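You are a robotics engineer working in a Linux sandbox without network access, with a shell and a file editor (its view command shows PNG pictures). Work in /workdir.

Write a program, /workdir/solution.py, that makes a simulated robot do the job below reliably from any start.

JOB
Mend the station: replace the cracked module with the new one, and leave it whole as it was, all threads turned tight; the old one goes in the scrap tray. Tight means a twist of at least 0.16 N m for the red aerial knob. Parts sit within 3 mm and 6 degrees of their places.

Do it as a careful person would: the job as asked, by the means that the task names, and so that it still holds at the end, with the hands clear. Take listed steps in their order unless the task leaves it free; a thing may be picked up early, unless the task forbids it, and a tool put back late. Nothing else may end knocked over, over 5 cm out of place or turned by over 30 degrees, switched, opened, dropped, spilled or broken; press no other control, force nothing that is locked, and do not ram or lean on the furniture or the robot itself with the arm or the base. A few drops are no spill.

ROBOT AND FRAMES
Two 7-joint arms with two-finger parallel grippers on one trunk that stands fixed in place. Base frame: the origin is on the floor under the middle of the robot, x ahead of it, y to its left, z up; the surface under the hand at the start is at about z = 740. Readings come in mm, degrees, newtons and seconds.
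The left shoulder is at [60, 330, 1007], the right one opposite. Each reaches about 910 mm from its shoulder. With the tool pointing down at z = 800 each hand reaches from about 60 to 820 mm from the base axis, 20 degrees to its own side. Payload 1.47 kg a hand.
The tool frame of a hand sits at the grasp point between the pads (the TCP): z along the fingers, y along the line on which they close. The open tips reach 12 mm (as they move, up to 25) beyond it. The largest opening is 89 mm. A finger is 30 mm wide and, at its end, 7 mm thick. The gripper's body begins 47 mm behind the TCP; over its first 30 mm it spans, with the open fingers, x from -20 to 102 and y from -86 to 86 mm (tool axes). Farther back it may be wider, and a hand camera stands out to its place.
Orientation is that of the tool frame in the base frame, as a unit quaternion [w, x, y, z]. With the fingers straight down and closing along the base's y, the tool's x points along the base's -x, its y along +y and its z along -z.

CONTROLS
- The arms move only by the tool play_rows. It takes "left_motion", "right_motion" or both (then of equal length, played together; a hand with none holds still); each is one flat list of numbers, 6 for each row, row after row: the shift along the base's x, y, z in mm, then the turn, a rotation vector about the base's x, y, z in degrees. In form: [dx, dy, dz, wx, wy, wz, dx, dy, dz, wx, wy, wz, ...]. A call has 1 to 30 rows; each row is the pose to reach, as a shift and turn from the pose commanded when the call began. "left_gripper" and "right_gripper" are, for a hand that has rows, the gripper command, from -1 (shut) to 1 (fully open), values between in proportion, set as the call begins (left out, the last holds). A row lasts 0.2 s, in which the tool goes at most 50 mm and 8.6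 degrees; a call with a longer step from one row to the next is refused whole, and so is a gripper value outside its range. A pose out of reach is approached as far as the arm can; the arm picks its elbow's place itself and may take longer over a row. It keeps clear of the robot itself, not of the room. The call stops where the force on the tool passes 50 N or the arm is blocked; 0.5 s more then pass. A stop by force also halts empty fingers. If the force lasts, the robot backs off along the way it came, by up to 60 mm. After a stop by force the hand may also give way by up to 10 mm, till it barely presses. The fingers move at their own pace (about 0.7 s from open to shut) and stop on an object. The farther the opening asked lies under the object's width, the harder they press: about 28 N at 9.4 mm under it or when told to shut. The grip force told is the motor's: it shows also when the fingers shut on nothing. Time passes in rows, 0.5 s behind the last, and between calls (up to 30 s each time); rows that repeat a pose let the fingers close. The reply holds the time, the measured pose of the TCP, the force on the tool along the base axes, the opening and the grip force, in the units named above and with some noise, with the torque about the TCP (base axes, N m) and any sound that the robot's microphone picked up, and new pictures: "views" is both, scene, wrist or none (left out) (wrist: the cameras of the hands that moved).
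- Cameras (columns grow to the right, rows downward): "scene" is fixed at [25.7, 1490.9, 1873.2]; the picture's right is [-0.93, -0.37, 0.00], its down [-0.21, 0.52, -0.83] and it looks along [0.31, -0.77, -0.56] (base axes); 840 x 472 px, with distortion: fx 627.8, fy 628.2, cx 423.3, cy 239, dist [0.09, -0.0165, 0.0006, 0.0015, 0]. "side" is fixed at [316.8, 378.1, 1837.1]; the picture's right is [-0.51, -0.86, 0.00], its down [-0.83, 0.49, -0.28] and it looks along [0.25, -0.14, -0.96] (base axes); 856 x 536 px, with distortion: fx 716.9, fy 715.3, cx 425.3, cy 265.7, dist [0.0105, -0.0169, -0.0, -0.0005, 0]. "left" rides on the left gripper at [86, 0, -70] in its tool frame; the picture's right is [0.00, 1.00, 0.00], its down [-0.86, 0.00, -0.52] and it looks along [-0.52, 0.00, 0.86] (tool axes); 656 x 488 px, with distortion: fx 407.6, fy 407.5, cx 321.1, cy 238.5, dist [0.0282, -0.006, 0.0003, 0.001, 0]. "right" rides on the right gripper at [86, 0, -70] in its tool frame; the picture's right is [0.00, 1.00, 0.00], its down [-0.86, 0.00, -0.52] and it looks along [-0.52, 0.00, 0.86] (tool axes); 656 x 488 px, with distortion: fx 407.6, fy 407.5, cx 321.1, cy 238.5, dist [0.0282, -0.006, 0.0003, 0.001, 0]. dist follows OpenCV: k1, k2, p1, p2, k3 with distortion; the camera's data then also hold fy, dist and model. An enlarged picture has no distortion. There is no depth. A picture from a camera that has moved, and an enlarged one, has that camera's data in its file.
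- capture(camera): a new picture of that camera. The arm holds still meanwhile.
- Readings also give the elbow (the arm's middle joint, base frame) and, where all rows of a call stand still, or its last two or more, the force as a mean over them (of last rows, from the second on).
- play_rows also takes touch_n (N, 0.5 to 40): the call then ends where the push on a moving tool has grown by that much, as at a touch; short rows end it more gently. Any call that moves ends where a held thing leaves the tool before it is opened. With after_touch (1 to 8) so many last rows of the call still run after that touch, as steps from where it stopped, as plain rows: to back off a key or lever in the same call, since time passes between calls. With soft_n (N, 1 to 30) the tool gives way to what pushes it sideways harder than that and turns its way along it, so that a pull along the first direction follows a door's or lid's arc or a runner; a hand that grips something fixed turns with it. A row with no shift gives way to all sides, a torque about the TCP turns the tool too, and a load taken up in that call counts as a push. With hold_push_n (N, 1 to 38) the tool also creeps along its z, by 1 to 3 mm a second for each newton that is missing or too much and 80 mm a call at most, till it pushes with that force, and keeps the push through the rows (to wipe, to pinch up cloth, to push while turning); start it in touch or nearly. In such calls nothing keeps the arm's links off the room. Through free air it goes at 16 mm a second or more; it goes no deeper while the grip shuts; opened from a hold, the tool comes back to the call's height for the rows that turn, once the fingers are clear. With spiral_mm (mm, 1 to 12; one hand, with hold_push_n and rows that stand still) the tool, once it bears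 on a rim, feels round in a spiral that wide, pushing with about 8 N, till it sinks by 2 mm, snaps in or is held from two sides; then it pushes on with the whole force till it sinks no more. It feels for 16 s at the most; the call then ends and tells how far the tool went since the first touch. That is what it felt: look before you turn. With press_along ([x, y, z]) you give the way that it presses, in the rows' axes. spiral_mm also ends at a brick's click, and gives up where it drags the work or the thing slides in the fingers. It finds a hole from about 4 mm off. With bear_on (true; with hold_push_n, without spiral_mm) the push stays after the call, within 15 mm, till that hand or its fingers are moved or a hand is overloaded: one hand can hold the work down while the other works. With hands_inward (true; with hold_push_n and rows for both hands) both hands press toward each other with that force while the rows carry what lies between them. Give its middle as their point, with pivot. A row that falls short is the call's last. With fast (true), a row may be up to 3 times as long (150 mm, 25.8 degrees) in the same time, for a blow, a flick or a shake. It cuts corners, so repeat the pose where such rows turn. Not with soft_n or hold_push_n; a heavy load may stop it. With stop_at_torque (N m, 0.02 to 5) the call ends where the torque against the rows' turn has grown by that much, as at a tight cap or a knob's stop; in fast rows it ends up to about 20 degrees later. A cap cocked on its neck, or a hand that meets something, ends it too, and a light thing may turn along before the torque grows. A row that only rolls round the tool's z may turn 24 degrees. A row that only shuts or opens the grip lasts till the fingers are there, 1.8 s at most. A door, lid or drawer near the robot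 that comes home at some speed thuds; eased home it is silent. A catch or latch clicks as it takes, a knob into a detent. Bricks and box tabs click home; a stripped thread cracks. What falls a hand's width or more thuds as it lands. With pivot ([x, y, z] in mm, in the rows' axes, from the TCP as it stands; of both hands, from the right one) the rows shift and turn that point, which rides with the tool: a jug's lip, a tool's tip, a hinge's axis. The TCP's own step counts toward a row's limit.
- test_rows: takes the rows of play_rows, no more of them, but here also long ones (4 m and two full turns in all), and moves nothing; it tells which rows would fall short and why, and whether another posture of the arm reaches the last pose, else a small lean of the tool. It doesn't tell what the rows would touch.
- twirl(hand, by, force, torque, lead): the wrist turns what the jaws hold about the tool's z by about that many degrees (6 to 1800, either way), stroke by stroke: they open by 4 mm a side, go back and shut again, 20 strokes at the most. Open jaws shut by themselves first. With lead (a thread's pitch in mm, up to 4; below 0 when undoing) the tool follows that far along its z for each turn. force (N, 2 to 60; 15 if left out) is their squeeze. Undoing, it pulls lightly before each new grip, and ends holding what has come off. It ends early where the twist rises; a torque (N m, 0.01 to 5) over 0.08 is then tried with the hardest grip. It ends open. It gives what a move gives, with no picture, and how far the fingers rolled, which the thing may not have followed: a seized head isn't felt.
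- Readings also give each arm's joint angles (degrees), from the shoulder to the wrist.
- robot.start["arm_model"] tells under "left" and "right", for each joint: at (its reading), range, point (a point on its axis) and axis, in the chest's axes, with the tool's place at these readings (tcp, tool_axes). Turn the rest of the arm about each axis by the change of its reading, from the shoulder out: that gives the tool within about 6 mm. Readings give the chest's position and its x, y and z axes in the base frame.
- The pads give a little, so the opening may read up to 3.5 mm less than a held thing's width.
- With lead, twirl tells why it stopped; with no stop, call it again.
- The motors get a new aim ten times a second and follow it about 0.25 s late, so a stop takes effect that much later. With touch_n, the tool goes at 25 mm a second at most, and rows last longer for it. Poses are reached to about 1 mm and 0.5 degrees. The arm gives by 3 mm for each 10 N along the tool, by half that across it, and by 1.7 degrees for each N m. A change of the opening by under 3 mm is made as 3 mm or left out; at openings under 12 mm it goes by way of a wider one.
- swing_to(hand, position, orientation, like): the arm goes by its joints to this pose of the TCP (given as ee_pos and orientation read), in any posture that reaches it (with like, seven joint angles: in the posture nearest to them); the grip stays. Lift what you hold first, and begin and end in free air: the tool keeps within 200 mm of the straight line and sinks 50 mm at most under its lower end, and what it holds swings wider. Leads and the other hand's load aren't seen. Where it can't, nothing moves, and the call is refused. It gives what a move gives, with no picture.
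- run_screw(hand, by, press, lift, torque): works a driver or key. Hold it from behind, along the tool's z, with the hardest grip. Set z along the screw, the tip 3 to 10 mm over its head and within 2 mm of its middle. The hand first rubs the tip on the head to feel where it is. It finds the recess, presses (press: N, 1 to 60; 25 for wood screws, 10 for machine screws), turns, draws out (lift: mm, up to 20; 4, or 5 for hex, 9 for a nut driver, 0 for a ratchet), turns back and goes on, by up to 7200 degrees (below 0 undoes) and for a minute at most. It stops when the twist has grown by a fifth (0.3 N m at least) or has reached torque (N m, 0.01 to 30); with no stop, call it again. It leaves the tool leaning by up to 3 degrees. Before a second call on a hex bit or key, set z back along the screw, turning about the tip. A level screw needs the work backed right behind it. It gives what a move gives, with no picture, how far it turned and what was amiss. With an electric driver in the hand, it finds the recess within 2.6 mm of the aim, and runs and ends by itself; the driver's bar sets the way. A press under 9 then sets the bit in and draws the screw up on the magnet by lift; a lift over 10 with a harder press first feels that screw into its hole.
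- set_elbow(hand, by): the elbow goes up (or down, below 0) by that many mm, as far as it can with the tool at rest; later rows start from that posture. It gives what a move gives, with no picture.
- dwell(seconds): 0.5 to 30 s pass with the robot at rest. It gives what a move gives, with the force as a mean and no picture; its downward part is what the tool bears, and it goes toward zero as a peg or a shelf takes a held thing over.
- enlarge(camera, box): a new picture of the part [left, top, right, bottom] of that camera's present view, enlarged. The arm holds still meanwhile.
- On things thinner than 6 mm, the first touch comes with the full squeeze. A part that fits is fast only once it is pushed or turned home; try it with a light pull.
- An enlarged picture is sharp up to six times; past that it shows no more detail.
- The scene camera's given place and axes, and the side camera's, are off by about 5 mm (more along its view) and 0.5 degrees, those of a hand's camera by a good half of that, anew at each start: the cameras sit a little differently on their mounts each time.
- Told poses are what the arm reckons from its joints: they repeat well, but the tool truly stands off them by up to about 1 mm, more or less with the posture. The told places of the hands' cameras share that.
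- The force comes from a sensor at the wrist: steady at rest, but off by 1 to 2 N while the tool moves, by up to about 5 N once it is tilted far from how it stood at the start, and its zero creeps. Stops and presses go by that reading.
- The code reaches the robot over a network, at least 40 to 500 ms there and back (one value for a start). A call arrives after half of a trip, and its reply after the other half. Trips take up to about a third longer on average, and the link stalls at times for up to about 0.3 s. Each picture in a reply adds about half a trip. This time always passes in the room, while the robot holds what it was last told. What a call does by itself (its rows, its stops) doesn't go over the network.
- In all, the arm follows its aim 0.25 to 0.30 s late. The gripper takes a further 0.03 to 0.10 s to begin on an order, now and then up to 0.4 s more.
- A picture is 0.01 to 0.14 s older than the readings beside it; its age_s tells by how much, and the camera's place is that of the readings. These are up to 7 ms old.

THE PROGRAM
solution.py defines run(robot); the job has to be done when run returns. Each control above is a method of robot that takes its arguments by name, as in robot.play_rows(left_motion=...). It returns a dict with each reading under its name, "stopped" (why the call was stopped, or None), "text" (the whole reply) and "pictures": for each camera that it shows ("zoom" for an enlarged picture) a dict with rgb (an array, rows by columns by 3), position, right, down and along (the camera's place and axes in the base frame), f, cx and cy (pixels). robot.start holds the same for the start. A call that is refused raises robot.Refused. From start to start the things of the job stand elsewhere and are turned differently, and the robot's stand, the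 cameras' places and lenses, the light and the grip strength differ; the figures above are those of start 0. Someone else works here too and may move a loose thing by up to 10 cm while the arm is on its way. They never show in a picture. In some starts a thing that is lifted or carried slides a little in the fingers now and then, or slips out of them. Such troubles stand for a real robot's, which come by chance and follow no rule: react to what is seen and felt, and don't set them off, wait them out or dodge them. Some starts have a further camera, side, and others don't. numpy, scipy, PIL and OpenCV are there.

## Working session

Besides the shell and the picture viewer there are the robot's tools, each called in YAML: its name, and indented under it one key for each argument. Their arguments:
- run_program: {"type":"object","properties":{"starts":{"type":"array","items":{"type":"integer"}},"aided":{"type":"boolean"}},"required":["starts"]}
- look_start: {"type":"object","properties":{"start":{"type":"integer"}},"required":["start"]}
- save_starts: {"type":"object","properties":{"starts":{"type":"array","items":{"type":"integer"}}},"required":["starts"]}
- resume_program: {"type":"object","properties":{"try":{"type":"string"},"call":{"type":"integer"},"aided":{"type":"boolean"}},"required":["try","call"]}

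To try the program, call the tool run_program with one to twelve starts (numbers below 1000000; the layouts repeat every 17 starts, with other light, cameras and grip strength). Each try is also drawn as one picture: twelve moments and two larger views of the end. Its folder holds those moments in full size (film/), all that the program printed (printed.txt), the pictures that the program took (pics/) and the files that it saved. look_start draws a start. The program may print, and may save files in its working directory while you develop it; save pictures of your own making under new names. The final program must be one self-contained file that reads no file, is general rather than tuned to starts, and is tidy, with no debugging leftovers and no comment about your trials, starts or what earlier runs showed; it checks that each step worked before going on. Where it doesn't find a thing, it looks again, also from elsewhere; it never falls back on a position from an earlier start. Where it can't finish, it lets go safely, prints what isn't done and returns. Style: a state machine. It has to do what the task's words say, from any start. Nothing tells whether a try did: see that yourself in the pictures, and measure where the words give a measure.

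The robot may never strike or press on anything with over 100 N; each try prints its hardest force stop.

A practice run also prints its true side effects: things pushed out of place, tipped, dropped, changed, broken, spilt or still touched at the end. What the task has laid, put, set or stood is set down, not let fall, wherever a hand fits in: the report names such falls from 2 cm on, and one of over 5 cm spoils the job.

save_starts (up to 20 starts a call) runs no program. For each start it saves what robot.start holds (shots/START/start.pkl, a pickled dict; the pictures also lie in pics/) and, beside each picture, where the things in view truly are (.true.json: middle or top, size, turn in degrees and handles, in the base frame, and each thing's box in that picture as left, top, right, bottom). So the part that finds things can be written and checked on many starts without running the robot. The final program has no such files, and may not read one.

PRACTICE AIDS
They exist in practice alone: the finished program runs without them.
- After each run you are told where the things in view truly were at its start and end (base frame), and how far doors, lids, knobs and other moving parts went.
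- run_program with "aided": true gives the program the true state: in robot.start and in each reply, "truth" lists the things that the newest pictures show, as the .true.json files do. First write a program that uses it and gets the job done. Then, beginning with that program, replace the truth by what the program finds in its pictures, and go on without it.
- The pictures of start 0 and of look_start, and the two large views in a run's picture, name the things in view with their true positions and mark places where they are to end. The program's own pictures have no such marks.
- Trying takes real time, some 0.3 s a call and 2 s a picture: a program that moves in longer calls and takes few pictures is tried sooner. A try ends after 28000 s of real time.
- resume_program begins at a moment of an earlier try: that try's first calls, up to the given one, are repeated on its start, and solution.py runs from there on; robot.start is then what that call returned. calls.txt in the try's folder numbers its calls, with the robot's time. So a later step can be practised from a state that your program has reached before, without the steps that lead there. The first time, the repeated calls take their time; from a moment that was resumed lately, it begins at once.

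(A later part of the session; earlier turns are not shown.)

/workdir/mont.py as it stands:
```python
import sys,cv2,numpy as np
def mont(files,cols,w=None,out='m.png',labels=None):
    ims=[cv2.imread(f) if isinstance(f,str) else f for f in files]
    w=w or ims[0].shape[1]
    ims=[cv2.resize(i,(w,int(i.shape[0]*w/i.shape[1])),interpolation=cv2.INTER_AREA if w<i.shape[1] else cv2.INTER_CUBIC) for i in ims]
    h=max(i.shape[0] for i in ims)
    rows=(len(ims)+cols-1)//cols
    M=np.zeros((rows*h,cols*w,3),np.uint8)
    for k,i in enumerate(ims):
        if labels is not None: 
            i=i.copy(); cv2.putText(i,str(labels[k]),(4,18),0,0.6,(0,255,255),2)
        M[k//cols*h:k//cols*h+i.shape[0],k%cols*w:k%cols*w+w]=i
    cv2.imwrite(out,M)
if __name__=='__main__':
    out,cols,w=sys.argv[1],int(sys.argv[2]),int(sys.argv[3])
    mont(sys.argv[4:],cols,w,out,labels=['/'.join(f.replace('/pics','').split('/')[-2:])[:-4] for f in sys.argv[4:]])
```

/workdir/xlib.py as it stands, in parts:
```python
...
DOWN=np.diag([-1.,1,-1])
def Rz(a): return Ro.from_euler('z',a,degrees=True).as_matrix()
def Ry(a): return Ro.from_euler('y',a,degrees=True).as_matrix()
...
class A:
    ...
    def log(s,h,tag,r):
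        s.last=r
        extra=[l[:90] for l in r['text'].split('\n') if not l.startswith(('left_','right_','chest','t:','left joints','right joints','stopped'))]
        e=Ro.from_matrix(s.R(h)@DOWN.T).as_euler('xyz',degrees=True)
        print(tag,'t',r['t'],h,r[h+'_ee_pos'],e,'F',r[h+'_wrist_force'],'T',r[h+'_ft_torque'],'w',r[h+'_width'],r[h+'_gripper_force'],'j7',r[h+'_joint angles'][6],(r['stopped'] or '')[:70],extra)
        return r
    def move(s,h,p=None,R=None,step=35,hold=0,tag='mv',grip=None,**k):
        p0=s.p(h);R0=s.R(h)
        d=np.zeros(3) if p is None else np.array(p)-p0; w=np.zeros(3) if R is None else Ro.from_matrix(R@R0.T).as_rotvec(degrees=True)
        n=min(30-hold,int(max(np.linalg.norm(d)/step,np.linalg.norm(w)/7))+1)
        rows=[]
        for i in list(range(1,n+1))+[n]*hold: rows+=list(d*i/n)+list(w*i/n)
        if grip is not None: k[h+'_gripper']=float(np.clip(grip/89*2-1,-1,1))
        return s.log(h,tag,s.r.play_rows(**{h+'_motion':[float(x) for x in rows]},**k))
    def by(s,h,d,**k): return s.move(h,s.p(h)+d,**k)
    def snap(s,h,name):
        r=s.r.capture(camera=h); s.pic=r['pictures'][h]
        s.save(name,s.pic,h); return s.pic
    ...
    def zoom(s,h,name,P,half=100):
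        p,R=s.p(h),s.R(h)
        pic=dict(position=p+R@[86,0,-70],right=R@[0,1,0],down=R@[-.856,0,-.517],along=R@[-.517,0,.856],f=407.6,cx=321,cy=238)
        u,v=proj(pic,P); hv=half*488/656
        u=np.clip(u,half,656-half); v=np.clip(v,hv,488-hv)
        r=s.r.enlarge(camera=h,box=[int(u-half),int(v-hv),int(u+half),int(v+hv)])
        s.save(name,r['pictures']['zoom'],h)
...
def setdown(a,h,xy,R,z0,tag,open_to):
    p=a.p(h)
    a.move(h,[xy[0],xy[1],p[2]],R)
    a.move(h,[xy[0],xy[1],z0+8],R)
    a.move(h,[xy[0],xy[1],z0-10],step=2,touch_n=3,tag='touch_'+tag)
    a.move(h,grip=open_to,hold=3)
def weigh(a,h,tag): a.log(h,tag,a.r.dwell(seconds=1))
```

View /workdir/v/a.png

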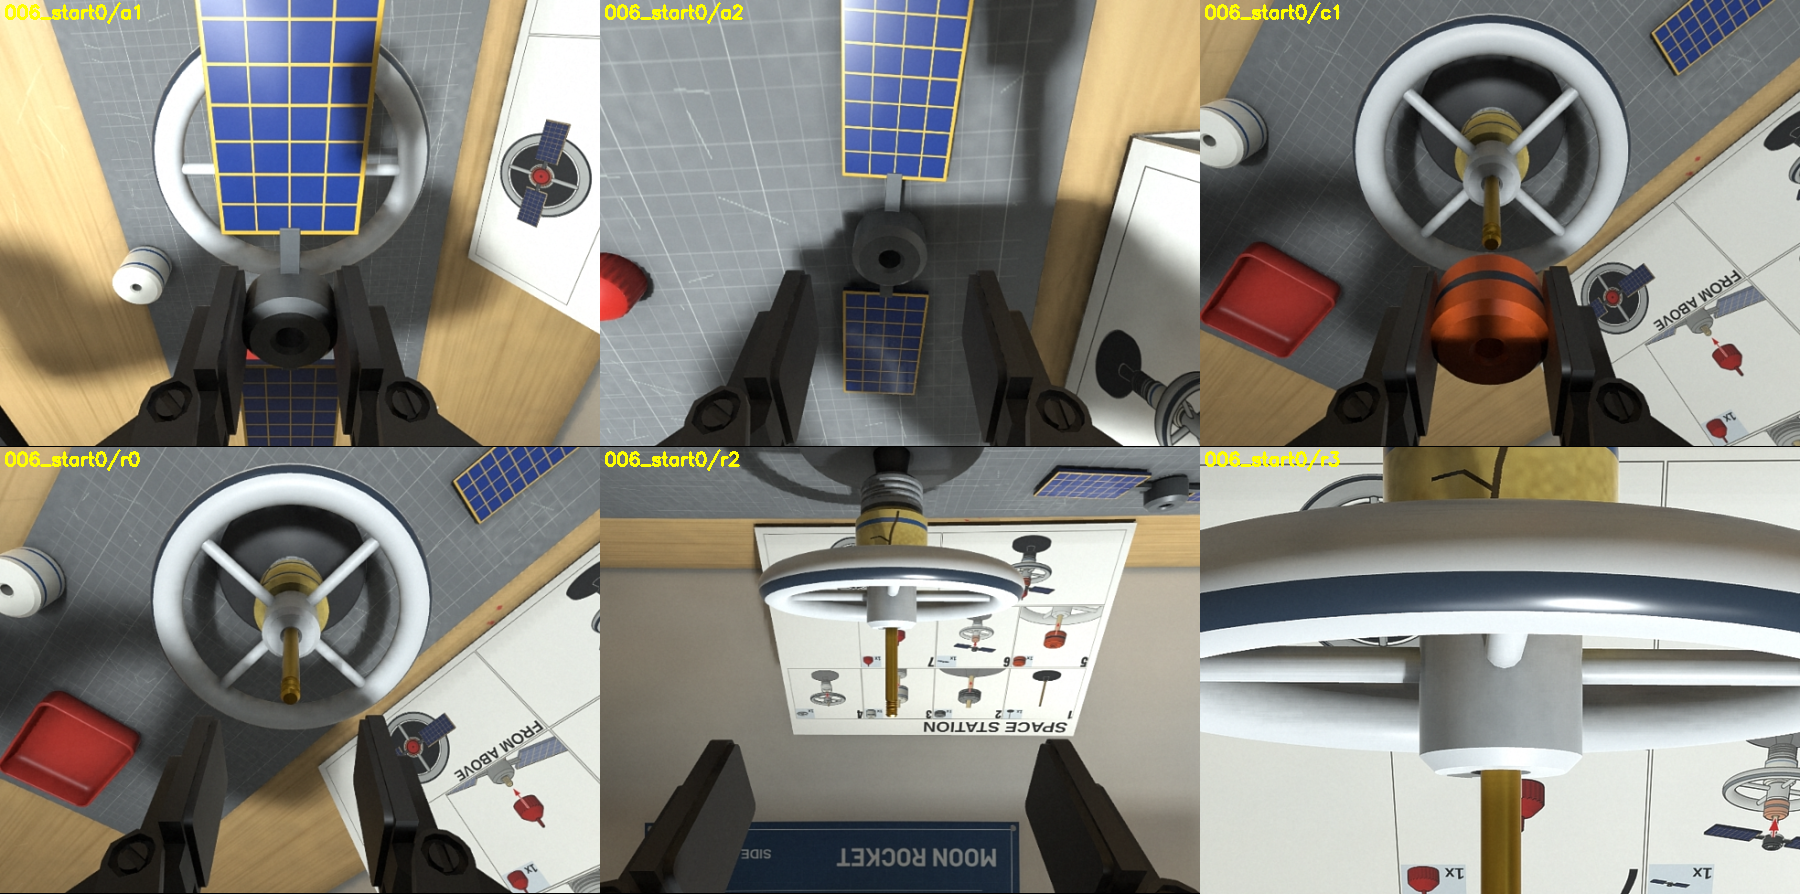

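```bash
cd /workdir; cat xlib.py - > solution.py <<'E'
def run(robot):
    a=A(robot); h='left'; S=np.array([615,272,0.]); Z=np.array([0,0,1.])
    R=Rz(-48)@DOWN
    a.move(h,S+Z*889,R,step=15); weigh(a,h,'w0')
    a.move(h,grip=0,hold=3,tag='grip'); a.snap(h,'r0')
    a.move(h,S+Z*1005,R,step=5,tag='lift'); weigh(a,h,'w1'); a.snap(h,'r1')
    setdown(a,h,[330,300],R,786,'ring',56); a.by(h,[0,0,50]); a.snap(h,'r2'); a.by(h,[0,0,170])
    R=Rz(-10)@Ry(-35)@DOWN
    off=-R[:,2]*8
    a.move(h,S+Z*965+off,R,grip=66); a.snap(h,'m0')
    a.move(h,S+Z*829+off,R,step=6,touch_n=4,tag='down'); weigh(a,h,'w0')
    a.move(h,grip=0,hold=3,tag='grip'); a.snap(h,'m1')
    a.move(h,S+Z*975+off,R,step=6,tag='lift'); weigh(a,h,'w1'); a.snap(h,'m2')
    R2=Rz(-30)@Ry(-35)@DOWN; off2=-R2[:,2]*8
    setdown(a,h,np.array([569,-28])+off2[:2],R2,800,'old',60); a.by(h,[0,0,50]); a.snap(h,'m3'); a.by(h,[0,0,70])
    N=np.array([461,126,0.])
    a.move(h,N+Z*830+off2,R2,grip=70); a.snap(h,'n0'); a.zoom(h,'n0z',N+Z*768,100)
    a.move(h,N+Z*772+off2,R2,step=8)
    a.move(h,grip=0,hold=3,tag='grip'); a.snap(h,'n1')
    a.move(h,N+Z*975+off2,R2)
    a.move(h,S+Z*975+off,R); a.snap(h,'n2')
E
sed -i 's/np.array(\[569,-28\])+off2\[:2\],R2,800/np.array([569,-28])+off2[:2],R2,785/' solution.py
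```

```text
(no output)
```

resume_program:
  try: "006_start0"
  call: 125
  aided: true

```text
start 0: the program ran to its end; ended at 486 s after 39 calls; force stops 0; side effects: st lab is still touched; picture: runs/007_start0/film.png
truly, at the start (base frame, mm): station stand middle [615.0, 272.0, 840.0], turned -93.0 degrees; engine module middle [615.0, 272.0, 795.0], turned -93.0 degrees; new module middle [461.0, 126.0, 768.0], turned -102.0 degrees; habitat ring middle [615.0, 272.0, 860.0], turned -93.0 degrees; crew module middle [615.0, 272.0, 889.0], turned -93.0 degrees; solar array middle [615.0, 272.0, 912.0], turned -93.0 degrees; red aerial knob middle [615.0, 272.0, 938.0], turned -93.0 degrees; cracked module middle [615.0, 272.0, 826.0], turned -93.0 degrees; scrap tray top [569.0, -28.0, 752.0], turned -89.0 degrees
truly, at the end (base frame, mm): station stand middle [615.0, 272.0, 840.0], turned -93.0 degrees; engine module middle [615.0, 272.0, 795.0], turned -93.0 degrees; new module middle [615.0, 272.0, 971.0], turned -83.0 degrees; habitat ring middle [331.0, 299.0, 754.0], turned -93.0 degrees; crew module middle [500.0, 420.0, 761.0], turned -93.0 degrees; solar array middle [690.0, 499.0, 758.0], turned -93.0 degrees; red aerial knob middle [561.0, 480.0, 764.0], turned 70.0 degrees; cracked module middle [569.0, -29.0, 772.0], turned -113.0 degrees; scrap tray top [569.0, -28.0, 752.0], turned -89.0 degrees; station board middle [602.0, 262.0, 744.0], turned -89.0 degrees; station leaflet middle [885.0, 329.0, 873.0], turned -89.0 degrees; scrap tray middle [569.0, -28.0, 761.0], turned -89.0 degrees
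8, 0.04, -0.01] w 56.3 0.0 j7 105.5  []
mv t 434.9 left [329.2, 300.3, 833.6] [  0.05  -0.1  -47.9 ] F [0.3, 0.5, 0.4] T [-0.08, 0.06, -0.01] w 56.3 0.1 j7 106.4  []
mv t 437.2 left [329.4, 300.1, 1003.9] [  0.05  -0.1  -47.9 ] F [0.2, 0.7, 0.2] T [-0.11, 0.05, -0.01] w 56.3 0.1 j7 108.9  []
mv t 439.8 left [611.3, 272.7, 971.6] [ -0.03 -34.58 -10.32] F [0.1, -0.4, 0.3] T [0.04, 0.01, 0.01] w 66.5 0.1 j7 137.8  []
down t 446.7 left [610.0, 273.0, 835.0] [  0.04 -35.16 -10.  ] F [0.2, -0.5, 0.5] T [0.05, 0.08, 0.03] w 66.5 0.0 j7 98.7  []
w0 t 448.5 left [610.0, 272.9, 835.0] [ -0.01 -35.05  -9.86] F [0.2, -0.8, 0.4] T [0.08, 0.06, 0.05] w 66.5 0.0 j7 98.9  []
grip t 450.7 left [610.0, 272.8, 835.0] [ -0.01 -35.05  -9.86] F [0.3, -0.7, 0.5] T [0.08, 0.1, 0.04] w 45.5 27.6 j7 98.9  []
lift t 457.0 left [610.5, 273.0, 982.0] [  0.04 -35.16 -10.  ] F [0.3, -0.6, 0.0] T [0.08, 0.08, 0.03] w 45.5 27.8 j7 140.1  []
w1 t 458.8 left [610.4, 272.9, 981.7] [ -0.   -35.16  -9.87] F [0.1, -0.6, 0.1] T [0.08, 0.06, 0.04] w 45.5 27.8 j7 140.1  []
mv t 462.0 left [565.7, -25.0, 981.1] [ -0.12 -34.98 -30.1 ] F [0.6, -0.4, 0.3] T [0.08, 0.11, 0.01] w 45.5 27.4 j7 151.1  []
mv t 464.4 left [565.0, -26.8, 793.7] [ -0.12 -35.1  -29.99] F [0.9, -0.3, 0.4] T [0.05, 0.16, -0.03] w 45.5 28.0 j7 117.4  []
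touch_old t 467.1 left [565.0, -26.2, 781.1] [ -0.16 -34.99 -29.98] F [0.2, -0.5, 1.1] T [0.08, 0.09, 0.02] w 45.5 27.4 j7 115.5 stopped in row 9 (left hand): the force on the tool changed by as much []
mv t 468.9 left [564.7, -25.5, 781.0] [ -0.12 -34.98 -30.1 ] F [0.1, -0.5, 0.5] T [0.09, 0.06, 0.03] w 59.5 0.0 j7 115.3  []
mv t 470.3 left [564.2, -25.2, 831.1] [ -0.16 -34.99 -29.98] F [0.3, -0.5, 0.6] T [0.09, 0.1, 0.01] w 59.5 0.2 j7 123.4  []
mv t 472.4 left [564.7, -25.4, 900.9] [ -0.12 -34.98 -30.1 ] F [0.3, -0.4, 0.6] T [0.08, 0.1, 0.01] w 59.5 0.0 j7 134.8  []
mv t 474.4 left [456.6, 128.7, 836.0] [ -0.08 -35.09 -30.12] F [0.5, -0.5, 0.7] T [0.1, 0.13, 0.02] w 69.6 0.0 j7 85.3  []
mv t 477.8 left [457.2, 127.8, 779.4] [ -0.13 -35.06 -29.61] F [0.3, -0.5, 0.6] T [0.09, 0.1, 0.02] w 69.6 0.0 j7 79.9  []
grip t 479.9 left [457.0, 127.8, 779.2] [  0.04 -35.14 -29.66] F [0.3, -0.8, 0.8] T [0.13, 0.1, 0.05] w 44.8 27.5 j7 79.9  []
mv t 483.3 left [458.2, 128.0, 981.5] [  0.52 -34.95 -30.19] F [0.5, -0.6, 0.3] T [0.1, 0.12, 0.02] w 44.8 28.0 j7 130.9  []
mv t 485.5 left [610.9, 271.7, 982.1] [ -0.31 -34.85 -10.13] F [0.0, -0.9, 0.6] T [0.11, 0.07, 0.06] w 44.8 27.8 j7 145.8  []
```

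```bash
cd /workdir; R=$(ls -d runs/*|tail -1); grep -vE "^mv" $R/printed.txt | cut -c1-160|head -8; tail -1 $R/calls.txt; python3 mont.py v/a.png 3 600 $R/r1.png $R/m0.png $R/m2.png $R/m3.png $R/n0z.png $R/n2.png
```

```text
w0 t 414.2 left [614.6, 272.6, 889.2] [ -0.06  -0.15 -48.01] F [0.3, 0.4, 0.5] T [-0.07, 0.07, -0.01] w 49.7 0.1 j7 158.2  []
grip t 416.2 left [614.6, 272.6, 889.4] [ -0.01  -0.26 -48.01] F [0.3, 0.6, 1.0] T [-0.06, 0.03, 0.0] w 30.8 27.9 j7 158.2  []
lift t 422.4 left [614.9, 272.3, 1004.6] [  0.12   0.3  -48.01] F [0.1, 0.3, -0.2] T [-0.05, 0.02, -0.01] w 30.8 27.9 j7 153.7  []
w1 t 424.1 left [615.0, 272.3, 1004.4] [  0.12   0.3  -48.01] F [0.2, 0.6, 0.0] T [-0.11, 0.05, -0.01] w 30.8 28.0 j7 153.7  []
touch_ring t 431.8 left [329.7, 300.1, 783.5] [ -0.05   0.1  -47.9 ] F [0.1, 0.6, 0.5] T [-0.08, 0.04, -0.01] w 30.8 28.1 j7 105.5 stopped in row 8 (left hand):
down t 446.7 left [610.0, 273.0, 835.0] [  0.04 -35.16 -10.  ] F [0.2, -0.5, 0.5] T [0.05, 0.08, 0.03] w 66.5 0.0 j7 98.7  []
w0 t 448.5 left [610.0, 272.9, 835.0] [ -0.01 -35.05  -9.86] F [0.2, -0.8, 0.4] T [0.08, 0.06, 0.05] w 66.5 0.0 j7 98.9  []
grip t 450.7 left [610.0, 272.8, 835.0] [ -0.01 -35.05  -9.86] F [0.3, -0.7, 0.5] T [0.08, 0.1, 0.04] w 45.5 27.6 j7 98.9  []
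164 485.8 s capture
```

View /workdir/v/a.png

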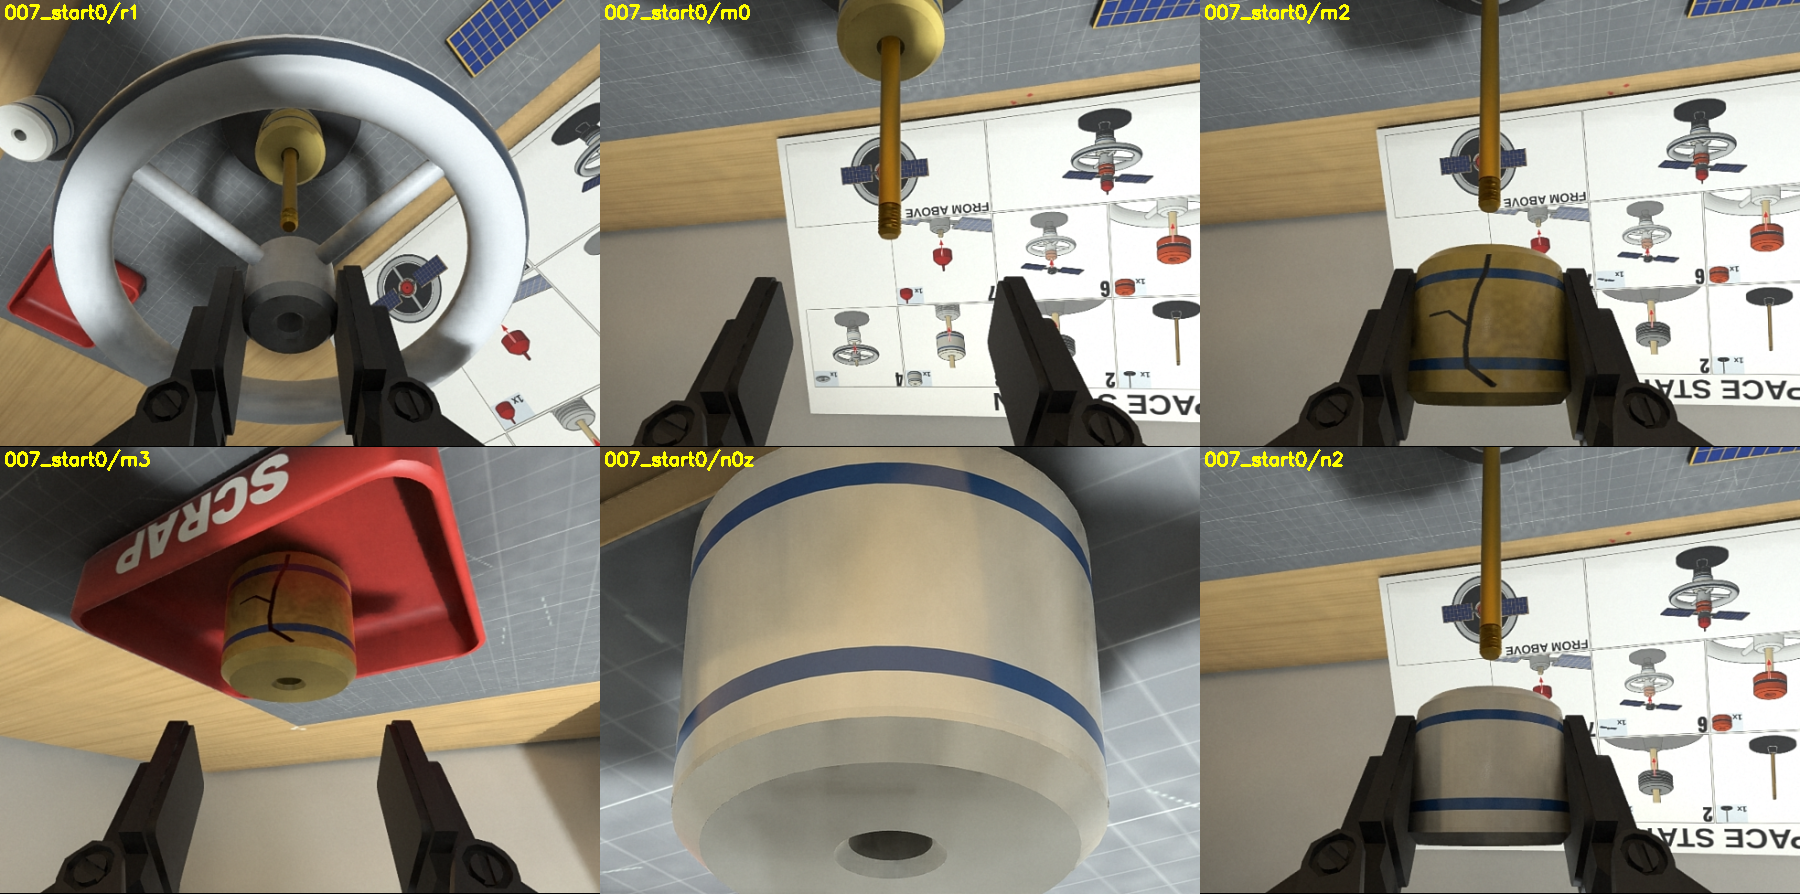

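```bash
cd /workdir; cat xlib.py - > solution.py <<'E'
def run(robot):
    a=A(robot); h='left'; S=np.array([615,272,0.]); Z=np.array([0,0,1.])
    R=Rz(-10)@Ry(-35)@DOWN
    off=-R[:,2]*8
    for dx in (2,3.2,4.5):
        D=np.array([dx,0,0])
        a.move(h,S+Z*963+off+D,R); weigh(a,h,'w0')
        a.move(h,S+Z*940+off+D,R,step=1.5,touch_n=6,tag='ins%.1f'%dx); weigh(a,h,'w1')
        a.by(h,[0,0,20],step=5)
    a.move(h,S+Z*963+off,R)
    a.move(h,S+Z*840+off,R,step=4.5,touch_n=6,tag='ins'); weigh(a,h,'w1')
    a.move(h,S+Z*820+off,R,step=2,touch_n=4,tag='seat')
    a.move(h,grip=66,hold=3)
    a.move(h,S+Z*975+off,R,step=15); a.snap(h,'m0')
    def back(P,R,zg,zs,name,opening):
        P=np.array([P[0],P[1],0.])
        a.move(h,P+Z*1000,R,grip=opening); a.move(h,P+Z*(zg+45),R); a.snap(h,name+'0'); a.move(h,P+Z*zg,R,step=10)
        a.move(h,grip=0,hold=3,tag='grip')
        a.move(h,P+Z*1005,R); a.move(h,S+Z*1005,R); a.snap(h,name+'1')
        a.move(h,S+Z*985,R)
        a.move(h,S+Z*(zs-5),R,step=3.5,touch_n=5,tag='ins '+name); weigh(a,h,'w1')
        if name!='knob':
            a.move(h,grip=opening,hold=3); a.move(h,S+Z*1000,R,step=15); a.snap(h,name+'2')
    back((331,299),Rz(-48)@DOWN,783.5,889,'ring',52)
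    back((500,420),Rz(-48)@DOWN,776,904,'crew',56)
    back((690,499),Rz(-93)@DOWN,775,929,'array',50)
    back((561,480),Rz(-20)@DOWN,775.5,955,'knob',50)
E
```

```text
(no output)
```

resume_program:
  try: "007_start0"
  call: 164
  aided: true

```text
start 0: the program ran to its end; ended at 628 s after 75 calls; force stops 0; side effects: st knob is still touched; picture: runs/008_start0/film.png
truly, at the start (base frame, mm): station stand middle [615.0, 272.0, 840.0], turned -93.0 degrees; engine module middle [615.0, 272.0, 795.0], turned -93.0 degrees; new module middle [461.0, 126.0, 768.0], turned -102.0 degrees; habitat ring middle [615.0, 272.0, 860.0], turned -93.0 degrees; crew module middle [615.0, 272.0, 889.0], turned -93.0 degrees; solar array middle [615.0, 272.0, 912.0], turned -93.0 degrees; red aerial knob middle [615.0, 272.0, 938.0], turned -93.0 degrees; cracked module middle [615.0, 272.0, 826.0], turned -93.0 degrees; scrap tray top [569.0, -28.0, 752.0], turned -89.0 degrees
truly, at the end (base frame, mm): station stand middle [615.0, 272.0, 840.0], turned -93.0 degrees; engine module middle [615.0, 272.0, 795.0], turned -93.0 degrees; new module middle [615.0, 272.0, 826.0], turned -94.0 degrees; habitat ring middle [615.0, 273.0, 859.0], turned -93.0 degrees; crew module middle [615.0, 273.0, 889.0], turned -93.0 degrees; solar array middle [615.0, 272.0, 912.0], turned -93.0 degrees; red aerial knob middle [616.0, 272.0, 948.0], turned 70.0 degrees; cracked module middle [569.0, -29.0, 772.0], turned -113.0 degrees; scrap tray top [569.0, -28.0, 752.0], turned -89.0 degrees; station board middle [602.0, 262.0, 744.0], turned -89.0 degrees; station leaflet middle [885.0, 329.0, 873.0], turned -89.0 degrees; scrap tray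 middle [569.0, -28.0, 761.0], turned -89.0 degrees
92] F [0.8, -0.1, 0.6] T [0.01, 0.12, -0.01] w 50.0 0.0 j7 94.2  []
mv t 589.2 left [689.3, 499.1, 774.9] [ -0.09   0.4  -93.  ] F [0.1, 0.3, 0.2] T [-0.05, 0.04, 0.0] w 50.0 0.0 j7 95.2  []
grip t 591.3 left [689.1, 499.1, 774.8] [ -0.49   0.15 -93.  ] F [-0.3, 0.2, 0.7] T [-0.05, 0.04, -0.01] w 30.1 28.1 j7 94.8  []
mv t 593.5 left [689.6, 499.3, 1003.3] [ -0.     0.16 -93.08] F [0.4, 0.6, -0.6] T [-0.1, 0.08, -0.01] w 30.1 27.6 j7 87.1  []
mv t 595.8 left [615.4, 271.5, 1006.1] [  0.32   0.01 -93.  ] F [0.6, 0.3, -0.2] T [-0.05, 0.11, -0.02] w 30.1 27.8 j7 112.3  []
mv t 597.3 left [614.7, 272.1, 984.3] [ -0.07  -0.25 -93.08] F [0.0, 0.1, 0.0] T [-0.03, 0.02, -0.01] w 30.1 27.9 j7 112.4  []
ins array t 601.9 left [615.4, 272.0, 928.4] [ -0.07  -0.25 -93.  ] F [0.0, 0.3, 0.8] T [-0.06, 0.07, 0.0] w 30.1 28.0 j7 114.7 stopped in row 18 (left hand): the force on the tool changed by as muc []
w1 t 603.8 left [615.4, 272.0, 928.4] [ -0.07  -0.25 -93.08] F [0.1, 0.6, 0.7] T [-0.09, 0.05, 0.0] w 30.1 28.4 j7 114.7  []
mv t 605.6 left [615.4, 271.9, 928.5] [ -0.33   0.15 -93.08] F [0.0, 0.5, 0.5] T [-0.09, 0.01, -0.01] w 50.0 0.1 j7 114.9  []
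mv t 607.4 left [615.3, 272.1, 999.7] [  0.33  -0.15 -93.  ] F [0.2, 0.3, 0.4] T [-0.06, 0.06, -0.01] w 50.0 0.1 j7 112.0  []
mv t 611.0 left [561.1, 480.1, 1000.3] [  0.02  -0.11 -19.81] F [0.1, 0.2, 0.3] T [-0.05, 0.03, -0.01] w 50.0 0.1 j7 153.2  []
mv t 613.2 left [561.1, 480.2, 820.0] [ -0.02   0.11 -19.92] F [0.5, 0.5, 0.7] T [-0.08, 0.09, -0.01] w 50.0 0.0 j7 163.4  []
mv t 615.5 left [560.4, 480.0, 775.6] [ -0.02   0.11 -19.92] F [0.2, 0.3, 0.6] T [-0.05, 0.05, -0.01] w 50.0 0.1 j7 166.7  []
grip t 617.5 left [560.5, 479.9, 775.8] [ -0.02   0.11 -19.92] F [0.3, 0.4, 0.7] T [-0.07, 0.06, -0.01] w 28.0 28.2 j7 166.7  []
mv t 619.8 left [560.5, 479.7, 1005.1] [ -0.04   0.23 -19.92] F [0.1, 0.1, 0.5] T [0.0, 0.05, -0.01] w 28.0 27.8 j7 153.3  []
mv t 622.1 left [615.6, 271.8, 1005.2] [  0.27  -0.19 -20.28] F [0.1, 0.4, 0.6] T [-0.08, 0.04, 0.0] w 28.0 27.7 j7 175.5  []
mv t 623.7 left [614.6, 272.7, 984.9] [ -0.32  -0.17 -20.15] F [-0.3, 0.5, 0.6] T [-0.09, -0.03, -0.01] w 28.0 28.5 j7 175.6  []
ins knob t 626.4 left [615.4, 272.0, 958.9] [ -0.04   0.23 -20.04] F [-0.2, 0.2, 0.6] T [-0.04, 0.06, 0.0] w 28.0 28.4 j7 175.7 stopped in row 9 (left hand): the force on the tool changed by as much []
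w1 t 628.2 left [615.6, 272.1, 959.0] [ -0.04   0.23 -20.04] F [0.0, 0.2, 0.7] T [-0.04, 0.05, -0.01] w 28.0 28.0 j7 175.7  []
```

```bash
cd /workdir; R=$(ls -d runs/*|tail -1); grep -vE "^mv" $R/printed.txt | cut -c1-150|head -16; tail -1 $R/calls.txt
```

```text
w0 t 488.2 left [612.1, 272.4, 969.8] [  0.16 -35.04 -10.04] F [0.1, -1.0, 0.2] T [0.13, 0.08, 0.09] w 44.4 27.3 j7 147.4  []
ins2.0 t 492.2 left [612.7, 272.4, 946.8] [  0.15 -34.93 -10.03] F [0.4, -1.9, 2.8] T [0.11, 0.2, 0.07] w 44.4 26.9 j7 145.9  []
w1 t 494.0 left [612.7, 272.4, 946.5] [  0.15 -34.93 -10.03] F [1.5, -1.9, 1.8] T [0.14, 0.19, 0.07] w 44.4 26.9 j7 145.8  []
w0 t 498.7 left [613.2, 272.4, 968.8] [ -0.14 -34.7   -9.93] F [-2.4, -1.6, -0.2] T [0.1, 0.16, 0.06] w 44.4 27.2 j7 148.1  []
ins3.2 t 501.6 left [614.4, 272.4, 960.0] [ -0.14 -34.7   -9.93] F [-3.1, -1.2, 1.1] T [0.11, 0.21, 0.06] w 44.4 27.1 j7 148.4 stopped in row 10 (left
w1 t 503.4 left [614.4, 272.4, 960.0] [ -0.14 -34.7   -9.93] F [-3.0, -1.3, 0.8] T [0.12, 0.21, 0.06] w 44.4 27.3 j7 148.4  []
w0 t 508.1 left [614.3, 272.7, 970.3] [ -0.14 -34.7   -9.93] F [-3.8, -1.1, 4.8] T [0.11, 0.23, 0.06] w 44.4 27.0 j7 148.6  []
ins4.5 t 510.7 left [614.6, 272.7, 960.1] [ -0.38 -34.97  -9.87] F [-3.4, -1.2, 2.4] T [0.11, 0.23, 0.07] w 44.4 27.1 j7 148.6 stopped in row 9 (left 
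w1 t 512.5 left [614.4, 272.6, 960.1] [ -0.2  -35.07 -10.04] F [-3.6, -0.7, 2.3] T [0.12, 0.21, 0.06] w 44.4 27.4 j7 148.6  []
ins t 518.0 left [611.8, 272.3, 942.1] [  0.18 -34.82 -10.16] F [3.0, -1.0, 0.3] T [0.08, 0.02, 0.05] w 44.4 26.6 j7 143.5 stopped in row 9 (left hand
w1 t 519.8 left [611.3, 272.5, 941.8] [  0.19 -34.93 -10.17] F [3.2, -1.6, 0.9] T [0.09, 0.03, 0.06] w 44.4 27.2 j7 143.4  []
seat t 521.4 left [611.5, 272.3, 937.4] [  0.18 -34.78 -10.15] F [3.1, -0.8, 0.5] T [0.11, 0.05, 0.07] w 44.4 26.8 j7 141.9 stopped in row 4 (left han
grip t 534.0 left [331.6, 298.5, 783.1] [  0.05  -0.1  -47.9 ] F [0.6, 0.4, 0.4] T [-0.06, 0.1, -0.01] w 30.8 27.9 j7 109.9  []
ins ring t 547.4 left [615.3, 271.4, 889.1] [ -0.1   -0.05 -47.9 ] F [0.7, -0.7, 0.8] T [-0.11, 0.06, 0.0] w 30.8 27.8 j7 157.5 stopped in row 29 (lef
w1 t 549.2 left [615.3, 271.4, 889.2] [ -0.01  -0.26 -48.01] F [1.9, -1.7, -0.2] T [-0.11, 0.05, -0.01] w 30.8 27.5 j7 157.4  []
grip t 564.1 left [500.8, 420.0, 776.4] [ -0.12  -0.3  -47.9 ] F [0.2, 0.3, 0.0] T [-0.06, 0.05, -0.01] w 34.6 28.1 j7 141.6  []
239 628.2 s dwell
```

```bash
cd /workdir; cat xlib.py - > solution.py <<'E'
def roll(a,h,deg,dz,step=24,**k):
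    n=int(np.ceil(abs(deg)/step)); rows=[]
    for i in range(1,n+1): rows+=[0,0,dz*i/n,0,0,deg*i/n]
    return a.log(h,'roll%d'%deg,a.r.play_rows(**{h+'_motion':rows},**k))
def run(robot):
    a=A(robot); h='left'; S=np.array([615,272,0.]); Z=np.array([0,0,1.])
    total=0
    for i in range(10):
        y0=a.last['left_joint angles'][6]
        r=roll(a,h,-288,-1.2 if i else -2,stop_at_torque=0.1)
        weigh(a,h,'w')
        if r['stopped']: break
        a.move(h,grip=40,hold=1)
        roll(a,h,288,0)
        a.move(h,grip=0,hold=1)
    for i in range(6):
        r=roll(a,h,-3,0,step=1); weigh(a,h,'w')
    a.snap(h,'t0')
E
sed -i "s/^def weigh(a,h,tag): .*/def weigh(a,h,tag): a.log(h,tag,a.r.dwell(seconds=0.5))/" xlib.py solution.py
```

```text
(no output)
```

resume_program:
  try: "008_start0"
  call: 239
  aided: true

```text
start 0: the program ran to its end; ended at 728 s after 50 calls; force stops 0; side effects: st knob is still touched; picture: runs/009_start0/film.png
truly, at the start (base frame, mm): station stand middle [615.0, 272.0, 840.0], turned -93.0 degrees; engine module middle [615.0, 272.0, 795.0], turned -93.0 degrees; new module middle [461.0, 126.0, 768.0], turned -102.0 degrees; habitat ring middle [615.0, 272.0, 860.0], turned -93.0 degrees; crew module middle [615.0, 272.0, 889.0], turned -93.0 degrees; solar array middle [615.0, 272.0, 912.0], turned -93.0 degrees; red aerial knob middle [615.0, 272.0, 938.0], turned -93.0 degrees; cracked module middle [615.0, 272.0, 826.0], turned -93.0 degrees; scrap tray top [569.0, -28.0, 752.0], turned -89.0 degrees
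truly, at the end (base frame, mm): station stand middle [615.0, 272.0, 840.0], turned -93.0 degrees; engine module middle [616.0, 272.0, 795.0], turned -93.0 degrees; new module middle [616.0, 272.0, 826.0], turned -94.0 degrees; habitat ring middle [615.0, 273.0, 859.0], turned -93.0 degrees; crew module middle [615.0, 273.0, 889.0], turned -94.0 degrees; solar array middle [615.0, 273.0, 912.0], turned -94.0 degrees; red aerial knob middle [615.0, 272.0, 938.0], turned -86.0 degrees; cracked module middle [569.0, -29.0, 772.0], turned -113.0 degrees; scrap tray top [569.0, -28.0, 752.0], turned -89.0 degrees; station board middle [602.0, 262.0, 744.0], turned -89.0 degrees; station leaflet middle [885.0, 329.0, 873.0], turned -89.0 degrees; scrap tray middle [569.0, -28.0, 761.0], turned -89.0 degrees
 0.04, -0.01] w 27.3 27.8 j7 174.8  []
roll-288 t 698.2 left [615.6, 272.6, 950.4] [ 0.    0.   52.21] F [-2.3, 2.2, 2.3] T [-0.07, -0.09, 0.02] w 27.3 28.0 j7 -91.5  []
w t 699.5 left [615.4, 272.6, 950.4] [ 0.   0.  52.1] F [-1.5, 1.1, 2.7] T [-0.07, -0.01, -0.03] w 27.3 28.0 j7 -91.5  []
mv t 700.9 left [615.7, 271.6, 950.0] [ 0.   0.  52.1] F [0.0, 0.5, 0.1] T [-0.07, 0.02, 0.0] w 39.2 0.2 j7 -91.5  []
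roll288 t 704.2 left [615.5, 272.0, 950.4] [  0.     0.   -19.81] F [0.3, 0.5, 0.5] T [-0.1, 0.06, -0.01] w 39.2 0.0 j7 174.5  []
mv t 705.6 left [615.6, 271.7, 950.3] [  0.     0.   -19.81] F [0.1, 0.5, 0.1] T [-0.11, 0.03, 0.0] w 28.0 28.4 j7 174.6  []
roll-288 t 709.1 left [615.5, 272.6, 949.3] [ 0.05  0.1  54.51] F [0.2, 0.6, -0.1] T [-0.14, 0.04, -0.14] w 28.0 28.1 j7 -89.4 stopped in row 12 (left hand): the torque grew by the amount asked; th []
w t 710.5 left [615.5, 272.6, 949.3] [ 0.05  0.1  54.67] F [0.2, 0.4, -0.1] T [-0.06, 0.09, -0.1] w 28.0 27.7 j7 -89.2  []
roll-3 t 711.9 left [615.5, 272.6, 949.3] [ 0.1  -0.05 51.95] F [0.0, 0.3, 0.2] T [-0.07, 0.02, 0.14] w 28.0 28.0 j7 -91.7  []
w t 713.2 left [615.5, 272.6, 949.3] [ 0.1  -0.05 51.95] F [0.0, 0.4, 0.0] T [-0.07, 0.01, 0.08] w 28.0 27.5 j7 -91.8  []
roll-3 t 714.7 left [615.5, 272.5, 949.3] [ 0.1  -0.05 48.93] F [-0.2, 0.5, 0.1] T [-0.09, 0.0, 0.17] w 28.0 27.6 j7 -94.6  []
w t 716.0 left [615.5, 272.5, 949.3] [ 0.1  -0.05 48.77] F [0.0, 0.6, 0.1] T [-0.1, 0.02, 0.09] w 28.0 27.7 j7 -94.8  []
roll-3 t 717.4 left [615.6, 272.5, 949.3] [ 0.15  0.06 45.9 ] F [0.6, -0.5, 0.0] T [-0.08, -0.05, 0.24] w 28.0 27.6 j7 -97.5  []
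w t 718.7 left [615.6, 272.5, 949.3] [ 0.04  0.11 45.69] F [0.1, -0.1, -0.1] T [0.06, 0.06, 0.06] w 28.0 27.6 j7 -97.6  []
roll-3 t 720.2 left [615.6, 272.5, 949.3] [ 0.04  0.11 43.07] F [-0.2, 0.4, 0.3] T [-0.17, -0.07, 0.25] w 28.0 27.7 j7 -100.1  []
w t 721.5 left [615.6, 272.5, 949.3] [ 0.19  0.17 42.92] F [-0.7, 0.9, 0.4] T [-0.18, -0.01, 0.15] w 28.0 28.6 j7 -100.3  []
roll-3 t 722.9 left [615.6, 272.5, 949.3] [ 0.04  0.11 40.13] F [0.5, -0.3, 0.1] T [-0.01, -0.03, 0.24] w 28.0 27.6 j7 -102.9  []
w t 724.2 left [615.6, 272.5, 949.3] [ 0.25  0.03 39.88] F [1.0, -0.5, 0.0] T [0.1, 0.05, 0.09] w 28.0 27.8 j7 -103.1  []
roll-3 t 725.7 left [615.7, 272.5, 949.3] [ 0.18  0.18 37.34] F [-0.1, 0.5, 0.0] T [-0.17, -0.09, 0.28] w 28.0 27.5 j7 -105.7  []
w t 727.0 left [615.7, 272.5, 949.3] [ 0.25  0.04 36.98] F [-0.3, 1.3, 0.5] T [-0.25, -0.06, 0.11] w 28.0 28.3 j7 -105.9  []
```

```bash
cd /workdir; R=$(ls -d runs/*|tail -1); grep -vE "^mv" $R/printed.txt | cut -c1-150|head -24; tail -1 $R/calls.txt
```

```text
roll-288 t 631.4 left [615.0, 271.4, 956.5] [ 0.05  0.1  52.31] F [-1.9, -1.3, -3.1] T [-0.08, 0.09, 0.02] w 28.0 28.2 j7 -91.1  []
w t 632.7 left [615.2, 271.4, 956.5] [ 0.05  0.1  52.21] F [-2.1, -1.0, -2.8] T [-0.1, 0.06, 0.0] w 28.0 28.1 j7 -91.2  []
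roll288 t 638.3 left [615.2, 271.9, 957.0] [ -0.23  -0.04 -19.58] F [0.1, 0.3, 0.4] T [-0.05, 0.04, -0.02] w 39.9 0.1 j7 175.1  []
roll-288 t 643.5 left [615.1, 272.4, 956.3] [-0.1   0.05 51.95] F [-0.3, -0.1, 0.3] T [-0.08, 0.0, -0.03] w 27.3 28.3 j7 -91.6  []
w t 644.8 left [615.1, 272.4, 956.3] [ 0.   0.  52.1] F [0.0, 0.3, 0.5] T [-0.1, 0.01, -0.03] w 27.3 27.5 j7 -91.5  []
roll288 t 649.5 left [615.6, 271.7, 956.5] [ -0.15   0.21 -19.58] F [-0.1, 0.3, 0.6] T [-0.04, 0.0, -0.01] w 39.2 0.0 j7 175.2  []
roll-288 t 654.3 left [615.4, 272.2, 955.6] [-0.1   0.05 52.1 ] F [-0.7, 0.4, 2.4] T [-0.04, 0.12, 0.02] w 28.0 28.2 j7 -91.7  []
w t 655.6 left [615.4, 272.2, 955.6] [-0.1   0.05 52.1 ] F [-0.2, 0.6, 2.8] T [-0.08, 0.06, -0.02] w 28.0 27.4 j7 -91.7  []
roll288 t 660.4 left [615.5, 272.3, 954.7] [ -0.02   0.11 -19.92] F [0.0, 0.2, 0.2] T [-0.06, 0.01, -0.01] w 39.9 0.1 j7 175.0  []
roll-288 t 665.7 left [615.6, 272.2, 954.0] [ 0.26  0.   51.95] F [-1.7, 1.5, 1.9] T [-0.08, -0.08, 0.0] w 27.6 27.6 j7 -91.5  []
w t 667.0 left [615.7, 272.2, 954.0] [ 0.26  0.   51.95] F [-2.0, 1.9, 2.6] T [-0.07, -0.09, -0.02] w 27.6 27.9 j7 -91.6  []
roll288 t 671.9 left [615.1, 271.6, 953.9] [ -0.23  -0.04 -19.58] F [-0.1, 0.2, 0.4] T [-0.05, 0.01, -0.01] w 39.5 0.1 j7 174.7  []
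roll-288 t 676.7 left [615.1, 271.9, 953.0] [-0.    0.26 51.95] F [-0.6, 1.3, 2.4] T [-0.13, -0.04, -0.01] w 27.3 27.6 j7 -91.6  []
w t 678.0 left [615.0, 271.9, 953.0] [-0.1   0.31 52.21] F [-0.2, 0.9, 2.7] T [-0.15, -0.11, 0.03] w 27.3 27.9 j7 -91.5  []
roll288 t 682.7 left [615.6, 272.8, 951.5] [ -0.15   0.21 -19.58] F [0.0, 0.5, 0.0] T [-0.09, 0.02, 0.0] w 39.5 0.0 j7 175.2  []
roll-288 t 687.5 left [615.1, 272.6, 951.2] [ 0.    0.   52.21] F [-0.3, 0.2, 0.1] T [-0.11, 0.05, -0.01] w 28.0 27.9 j7 -91.3  []
w t 688.8 left [615.1, 272.6, 951.2] [ 0.    0.   52.31] F [-0.3, 0.3, 0.1] T [-0.08, 0.02, -0.03] w 28.0 28.0 j7 -91.3  []
roll288 t 693.5 left [615.5, 272.3, 951.5] [ -0.02   0.11 -19.58] F [-0.1, 0.8, 0.5] T [-0.14, -0.01, -0.01] w 39.9 0.0 j7 175.1  []
roll-288 t 698.2 left [615.6, 272.6, 950.4] [ 0.    0.   52.21] F [-2.3, 2.2, 2.3] T [-0.07, -0.09, 0.02] w 27.3 28.0 j7 -91.5  []
w t 699.5 left [615.4, 272.6, 950.4] [ 0.   0.  52.1] F [-1.5, 1.1, 2.7] T [-0.07, -0.01, -0.03] w 27.3 28.0 j7 -91.5  []
roll288 t 704.2 left [615.5, 272.0, 950.4] [  0.     0.   -19.81] F [0.3, 0.5, 0.5] T [-0.1, 0.06, -0.01] w 39.2 0.0 j7 174.5  []
roll-288 t 709.1 left [615.5, 272.6, 949.3] [ 0.05  0.1  54.51] F [0.2, 0.6, -0.1] T [-0.14, 0.04, -0.14] w 28.0 28.1 j7 -89.4 stopped in row 12 (left
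w t 710.5 left [615.5, 272.6, 949.3] [ 0.05  0.1  54.67] F [0.2, 0.4, -0.1] T [-0.06, 0.09, -0.1] w 28.0 27.7 j7 -89.2  []
roll-3 t 711.9 left [615.5, 272.6, 949.3] [ 0.1  -0.05 51.95] F [0.0, 0.3, 0.2] T [-0.07, 0.02, 0.14] w 28.0 28.0 j7 -91.7  []
289 727.3 s capture
```

```bash
cd /workdir; grep -nE "^(27[0-9]) " runs/009_start0/calls.txt; cat xlib.py - > solution.py <<'E'
def roll(a,h,deg,dz,step=24,**k):
    n=int(np.ceil(abs(deg)/step)); rows=[]
    for i in range(1,n+1): rows+=[0,0,dz*i/n,0,0,deg*i/n]
    return a.log(h,'roll%d'%deg,a.r.play_rows(**{h+'_motion':rows},**k))
def tr(a):
    r=a.r.capture(camera='side'); print('   truth',[(t['name'][:5],t['yaw']) for t in r['truth'] if t['name'][:3] in('red','sol','sta','hab')])
def run(robot):
    a=A(robot); h='left'; S=np.array([615,272,0.]); Z=np.array([0,0,1.])
    tr(a)
    for i in range(7):
        roll(a,h,-3,0,step=1); tr(a)
    for i in range(3):
        roll(a,h,-10,0,step=2); tr(a)
    a.move(h,grip=40,hold=1); tr(a); roll(a,h,150,0); a.move(h,grip=0,hold=1)
    for i in range(4):
        roll(a,h,3,0,step=1); tr(a)
    roll(a,h,40,0,step=8); tr(a)
    a.log(h,'twirl',robot.twirl(hand=h,by=180,lead=1.5,force=25,torque=0.22)); tr(a)
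    a.log(h,'twirl',robot.twirl(hand=h,by=90,lead=1.5,force=60,torque=0.4)); tr(a)
E
```

```text
270:270 698.2 s play_rows
271:271 699.5 s dwell
272:272 700.9 s play_rows
273:273 704.2 s play_rows
274:274 705.6 s play_rows
275:275 709.1 s play_rows
276:276 710.5 s dwell
277:277 711.9 s play_rows
278:278 713.2 s dwell
279:279 714.7 s play_rows
```

resume_program:
  try: "009_start0"
  call: 276
  aided: true

```text
start 0: the program ran to its end; ended at 774 s after 39 calls; force stops 0; side effects: none; picture: runs/010_start0/film.png
truly, at the start (base frame, mm): station stand middle [615.0, 272.0, 840.0], turned -93.0 degrees; engine module middle [615.0, 272.0, 795.0], turned -93.0 degrees; new module middle [461.0, 126.0, 768.0], turned -102.0 degrees; habitat ring middle [615.0, 272.0, 860.0], turned -93.0 degrees; crew module middle [615.0, 272.0, 889.0], turned -93.0 degrees; solar array middle [615.0, 272.0, 912.0], turned -93.0 degrees; red aerial knob middle [615.0, 272.0, 938.0], turned -93.0 degrees; cracked module middle [615.0, 272.0, 826.0], turned -93.0 degrees; scrap tray top [569.0, -28.0, 752.0], turned -89.0 degrees
truly, at the end (base frame, mm): station stand middle [613.0, 273.0, 840.0], turned -97.0 degrees; engine module middle [614.0, 273.0, 795.0], turned -97.0 degrees; new module middle [614.0, 273.0, 826.0], turned -98.0 degrees; habitat ring middle [613.0, 274.0, 859.0], turned -97.0 degrees; crew module middle [613.0, 274.0, 889.0], turned -98.0 degrees; solar array middle [614.0, 274.0, 912.0], turned -98.0 degrees; red aerial knob middle [613.0, 273.0, 938.0], turned -98.0 degrees; cracked module middle [569.0, -29.0, 772.0], turned -113.0 degrees; scrap tray top [569.0, -28.0, 752.0], turned -89.0 degrees; station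 board middle [602.0, 262.0, 744.0], turned -89.0 degrees; station leaflet middle [885.0, 329.0, 873.0], turned -89.0 degrees; scrap tray middle [569.0, -28.0, 761.0], turned -89.0 degrees
7.0), ('habit', -97.0), ('solar', -98.0), ('red a', -98.0), ('stati', -89.0), ('stati', -89.0)]
mv t 733.0 left [615.1, 272.6, 949.5] [-0.12 -0.23  3.78] F [-0.1, 0.7, 0.2] T [-0.1, 0.0, -0.01] w 39.5 0.1 j7 -137.1  []
   truth [('stati', -97.0), ('habit', -98.0), ('solar', -98.0), ('red a', -98.0), ('stati', -89.0), ('stati', -89.0)]
roll150 t 735.7 left [615.3, 272.2, 948.9] [  0.03  -0.11 153.87] F [0.2, 0.6, -0.3] T [-0.11, 0.03, -0.02] w 39.5 0.1 j7 1.6  []
mv t 737.1 left [615.3, 272.0, 949.0] [  0.14  -0.09 153.76] F [-1.8, -1.5, 0.1] T [-0.11, -0.03, 0.01] w 27.3 27.4 j7 1.4  []
roll3 t 738.6 left [615.2, 272.1, 949.0] [  0.11   0.02 155.99] F [0.0, 0.5, 0.4] T [-0.07, -0.05, -0.26] w 27.3 27.5 j7 3.4  []
   truth [('stati', -97.0), ('habit', -98.0), ('solar', -98.0), ('red a', -98.0), ('stati', -89.0), ('stati', -89.0)]
roll3 t 740.5 left [615.5, 272.1, 949.0] [  0.11   0.02 159.02] F [0.4, 1.3, 0.0] T [-0.11, -0.07, -0.37] w 27.3 28.3 j7 6.0  []
   truth [('stati', -97.0), ('habit', -98.0), ('solar', -98.0), ('red a', -97.0), ('stati', -89.0), ('stati', -89.0)]
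roll3 t 742.5 left [615.7, 272.3, 949.0] [  0.13  -0.1  162.05] F [0.0, 0.0, 0.5] T [0.07, -0.02, -0.36] w 27.3 28.5 j7 8.9  []
   truth [('stati', -97.0), ('habit', -97.0), ('solar', -97.0), ('red a', -95.0), ('stati', -89.0), ('stati', -89.0)]
roll3 t 744.4 left [615.7, 272.4, 949.0] [  0.13  -0.1  165.3 ] F [0.1, 2.2, 0.0] T [-0.17, -0.03, -0.32] w 27.3 27.9 j7 11.6  []
   truth [('stati', -97.0), ('habit', -97.0), ('solar', -97.0), ('red a', -92.0), ('stati', -89.0), ('stati', -89.0)]
roll40 t 746.7 left [615.4, 273.8, 949.1] [   0.      0.   -154.23] F [1.7, 3.5, 0.7] T [0.01, 0.04, -0.06] w 27.3 27.9 j7 48.5  []
   truth [('stati', -97.0), ('habit', -97.0), ('solar', -97.0), ('red a', -51.0), ('stati', -89.0), ('stati', -89.0)]
twirl t 759.8 left [616.2, 272.5, 949.0] [  0.11   0.01 174.27] F [-0.2, 0.8, 0.3] T [-0.14, -0.01, -0.01] w 41.3 0.0 j7 18.8 the twist at the wrist rose to the torque asked for ['fingers rolled: 20.0', 'strokes: 2']
   truth [('stati', -97.0), ('habit', -97.0), ('solar', -98.0), ('red a', -82.0), ('stati', -89.0), ('stati', -89.0)]
twirl t 773.5 left [616.1, 271.6, 948.9] [ -0.02   0.11 157.16] F [-0.1, 0.4, 0.2] T [-0.07, -0.01, -0.01] w 41.6 0.1 j7 2.8 the twist at the wrist rose to the torque asked for ['fingers rolled: 1.0', 'strokes: 2']
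   truth [('stati', -97.0), ('habit', -97.0), ('solar', -98.0), ('red a', -98.0), ('stati', -89.0), ('stati', -89.0)]
```

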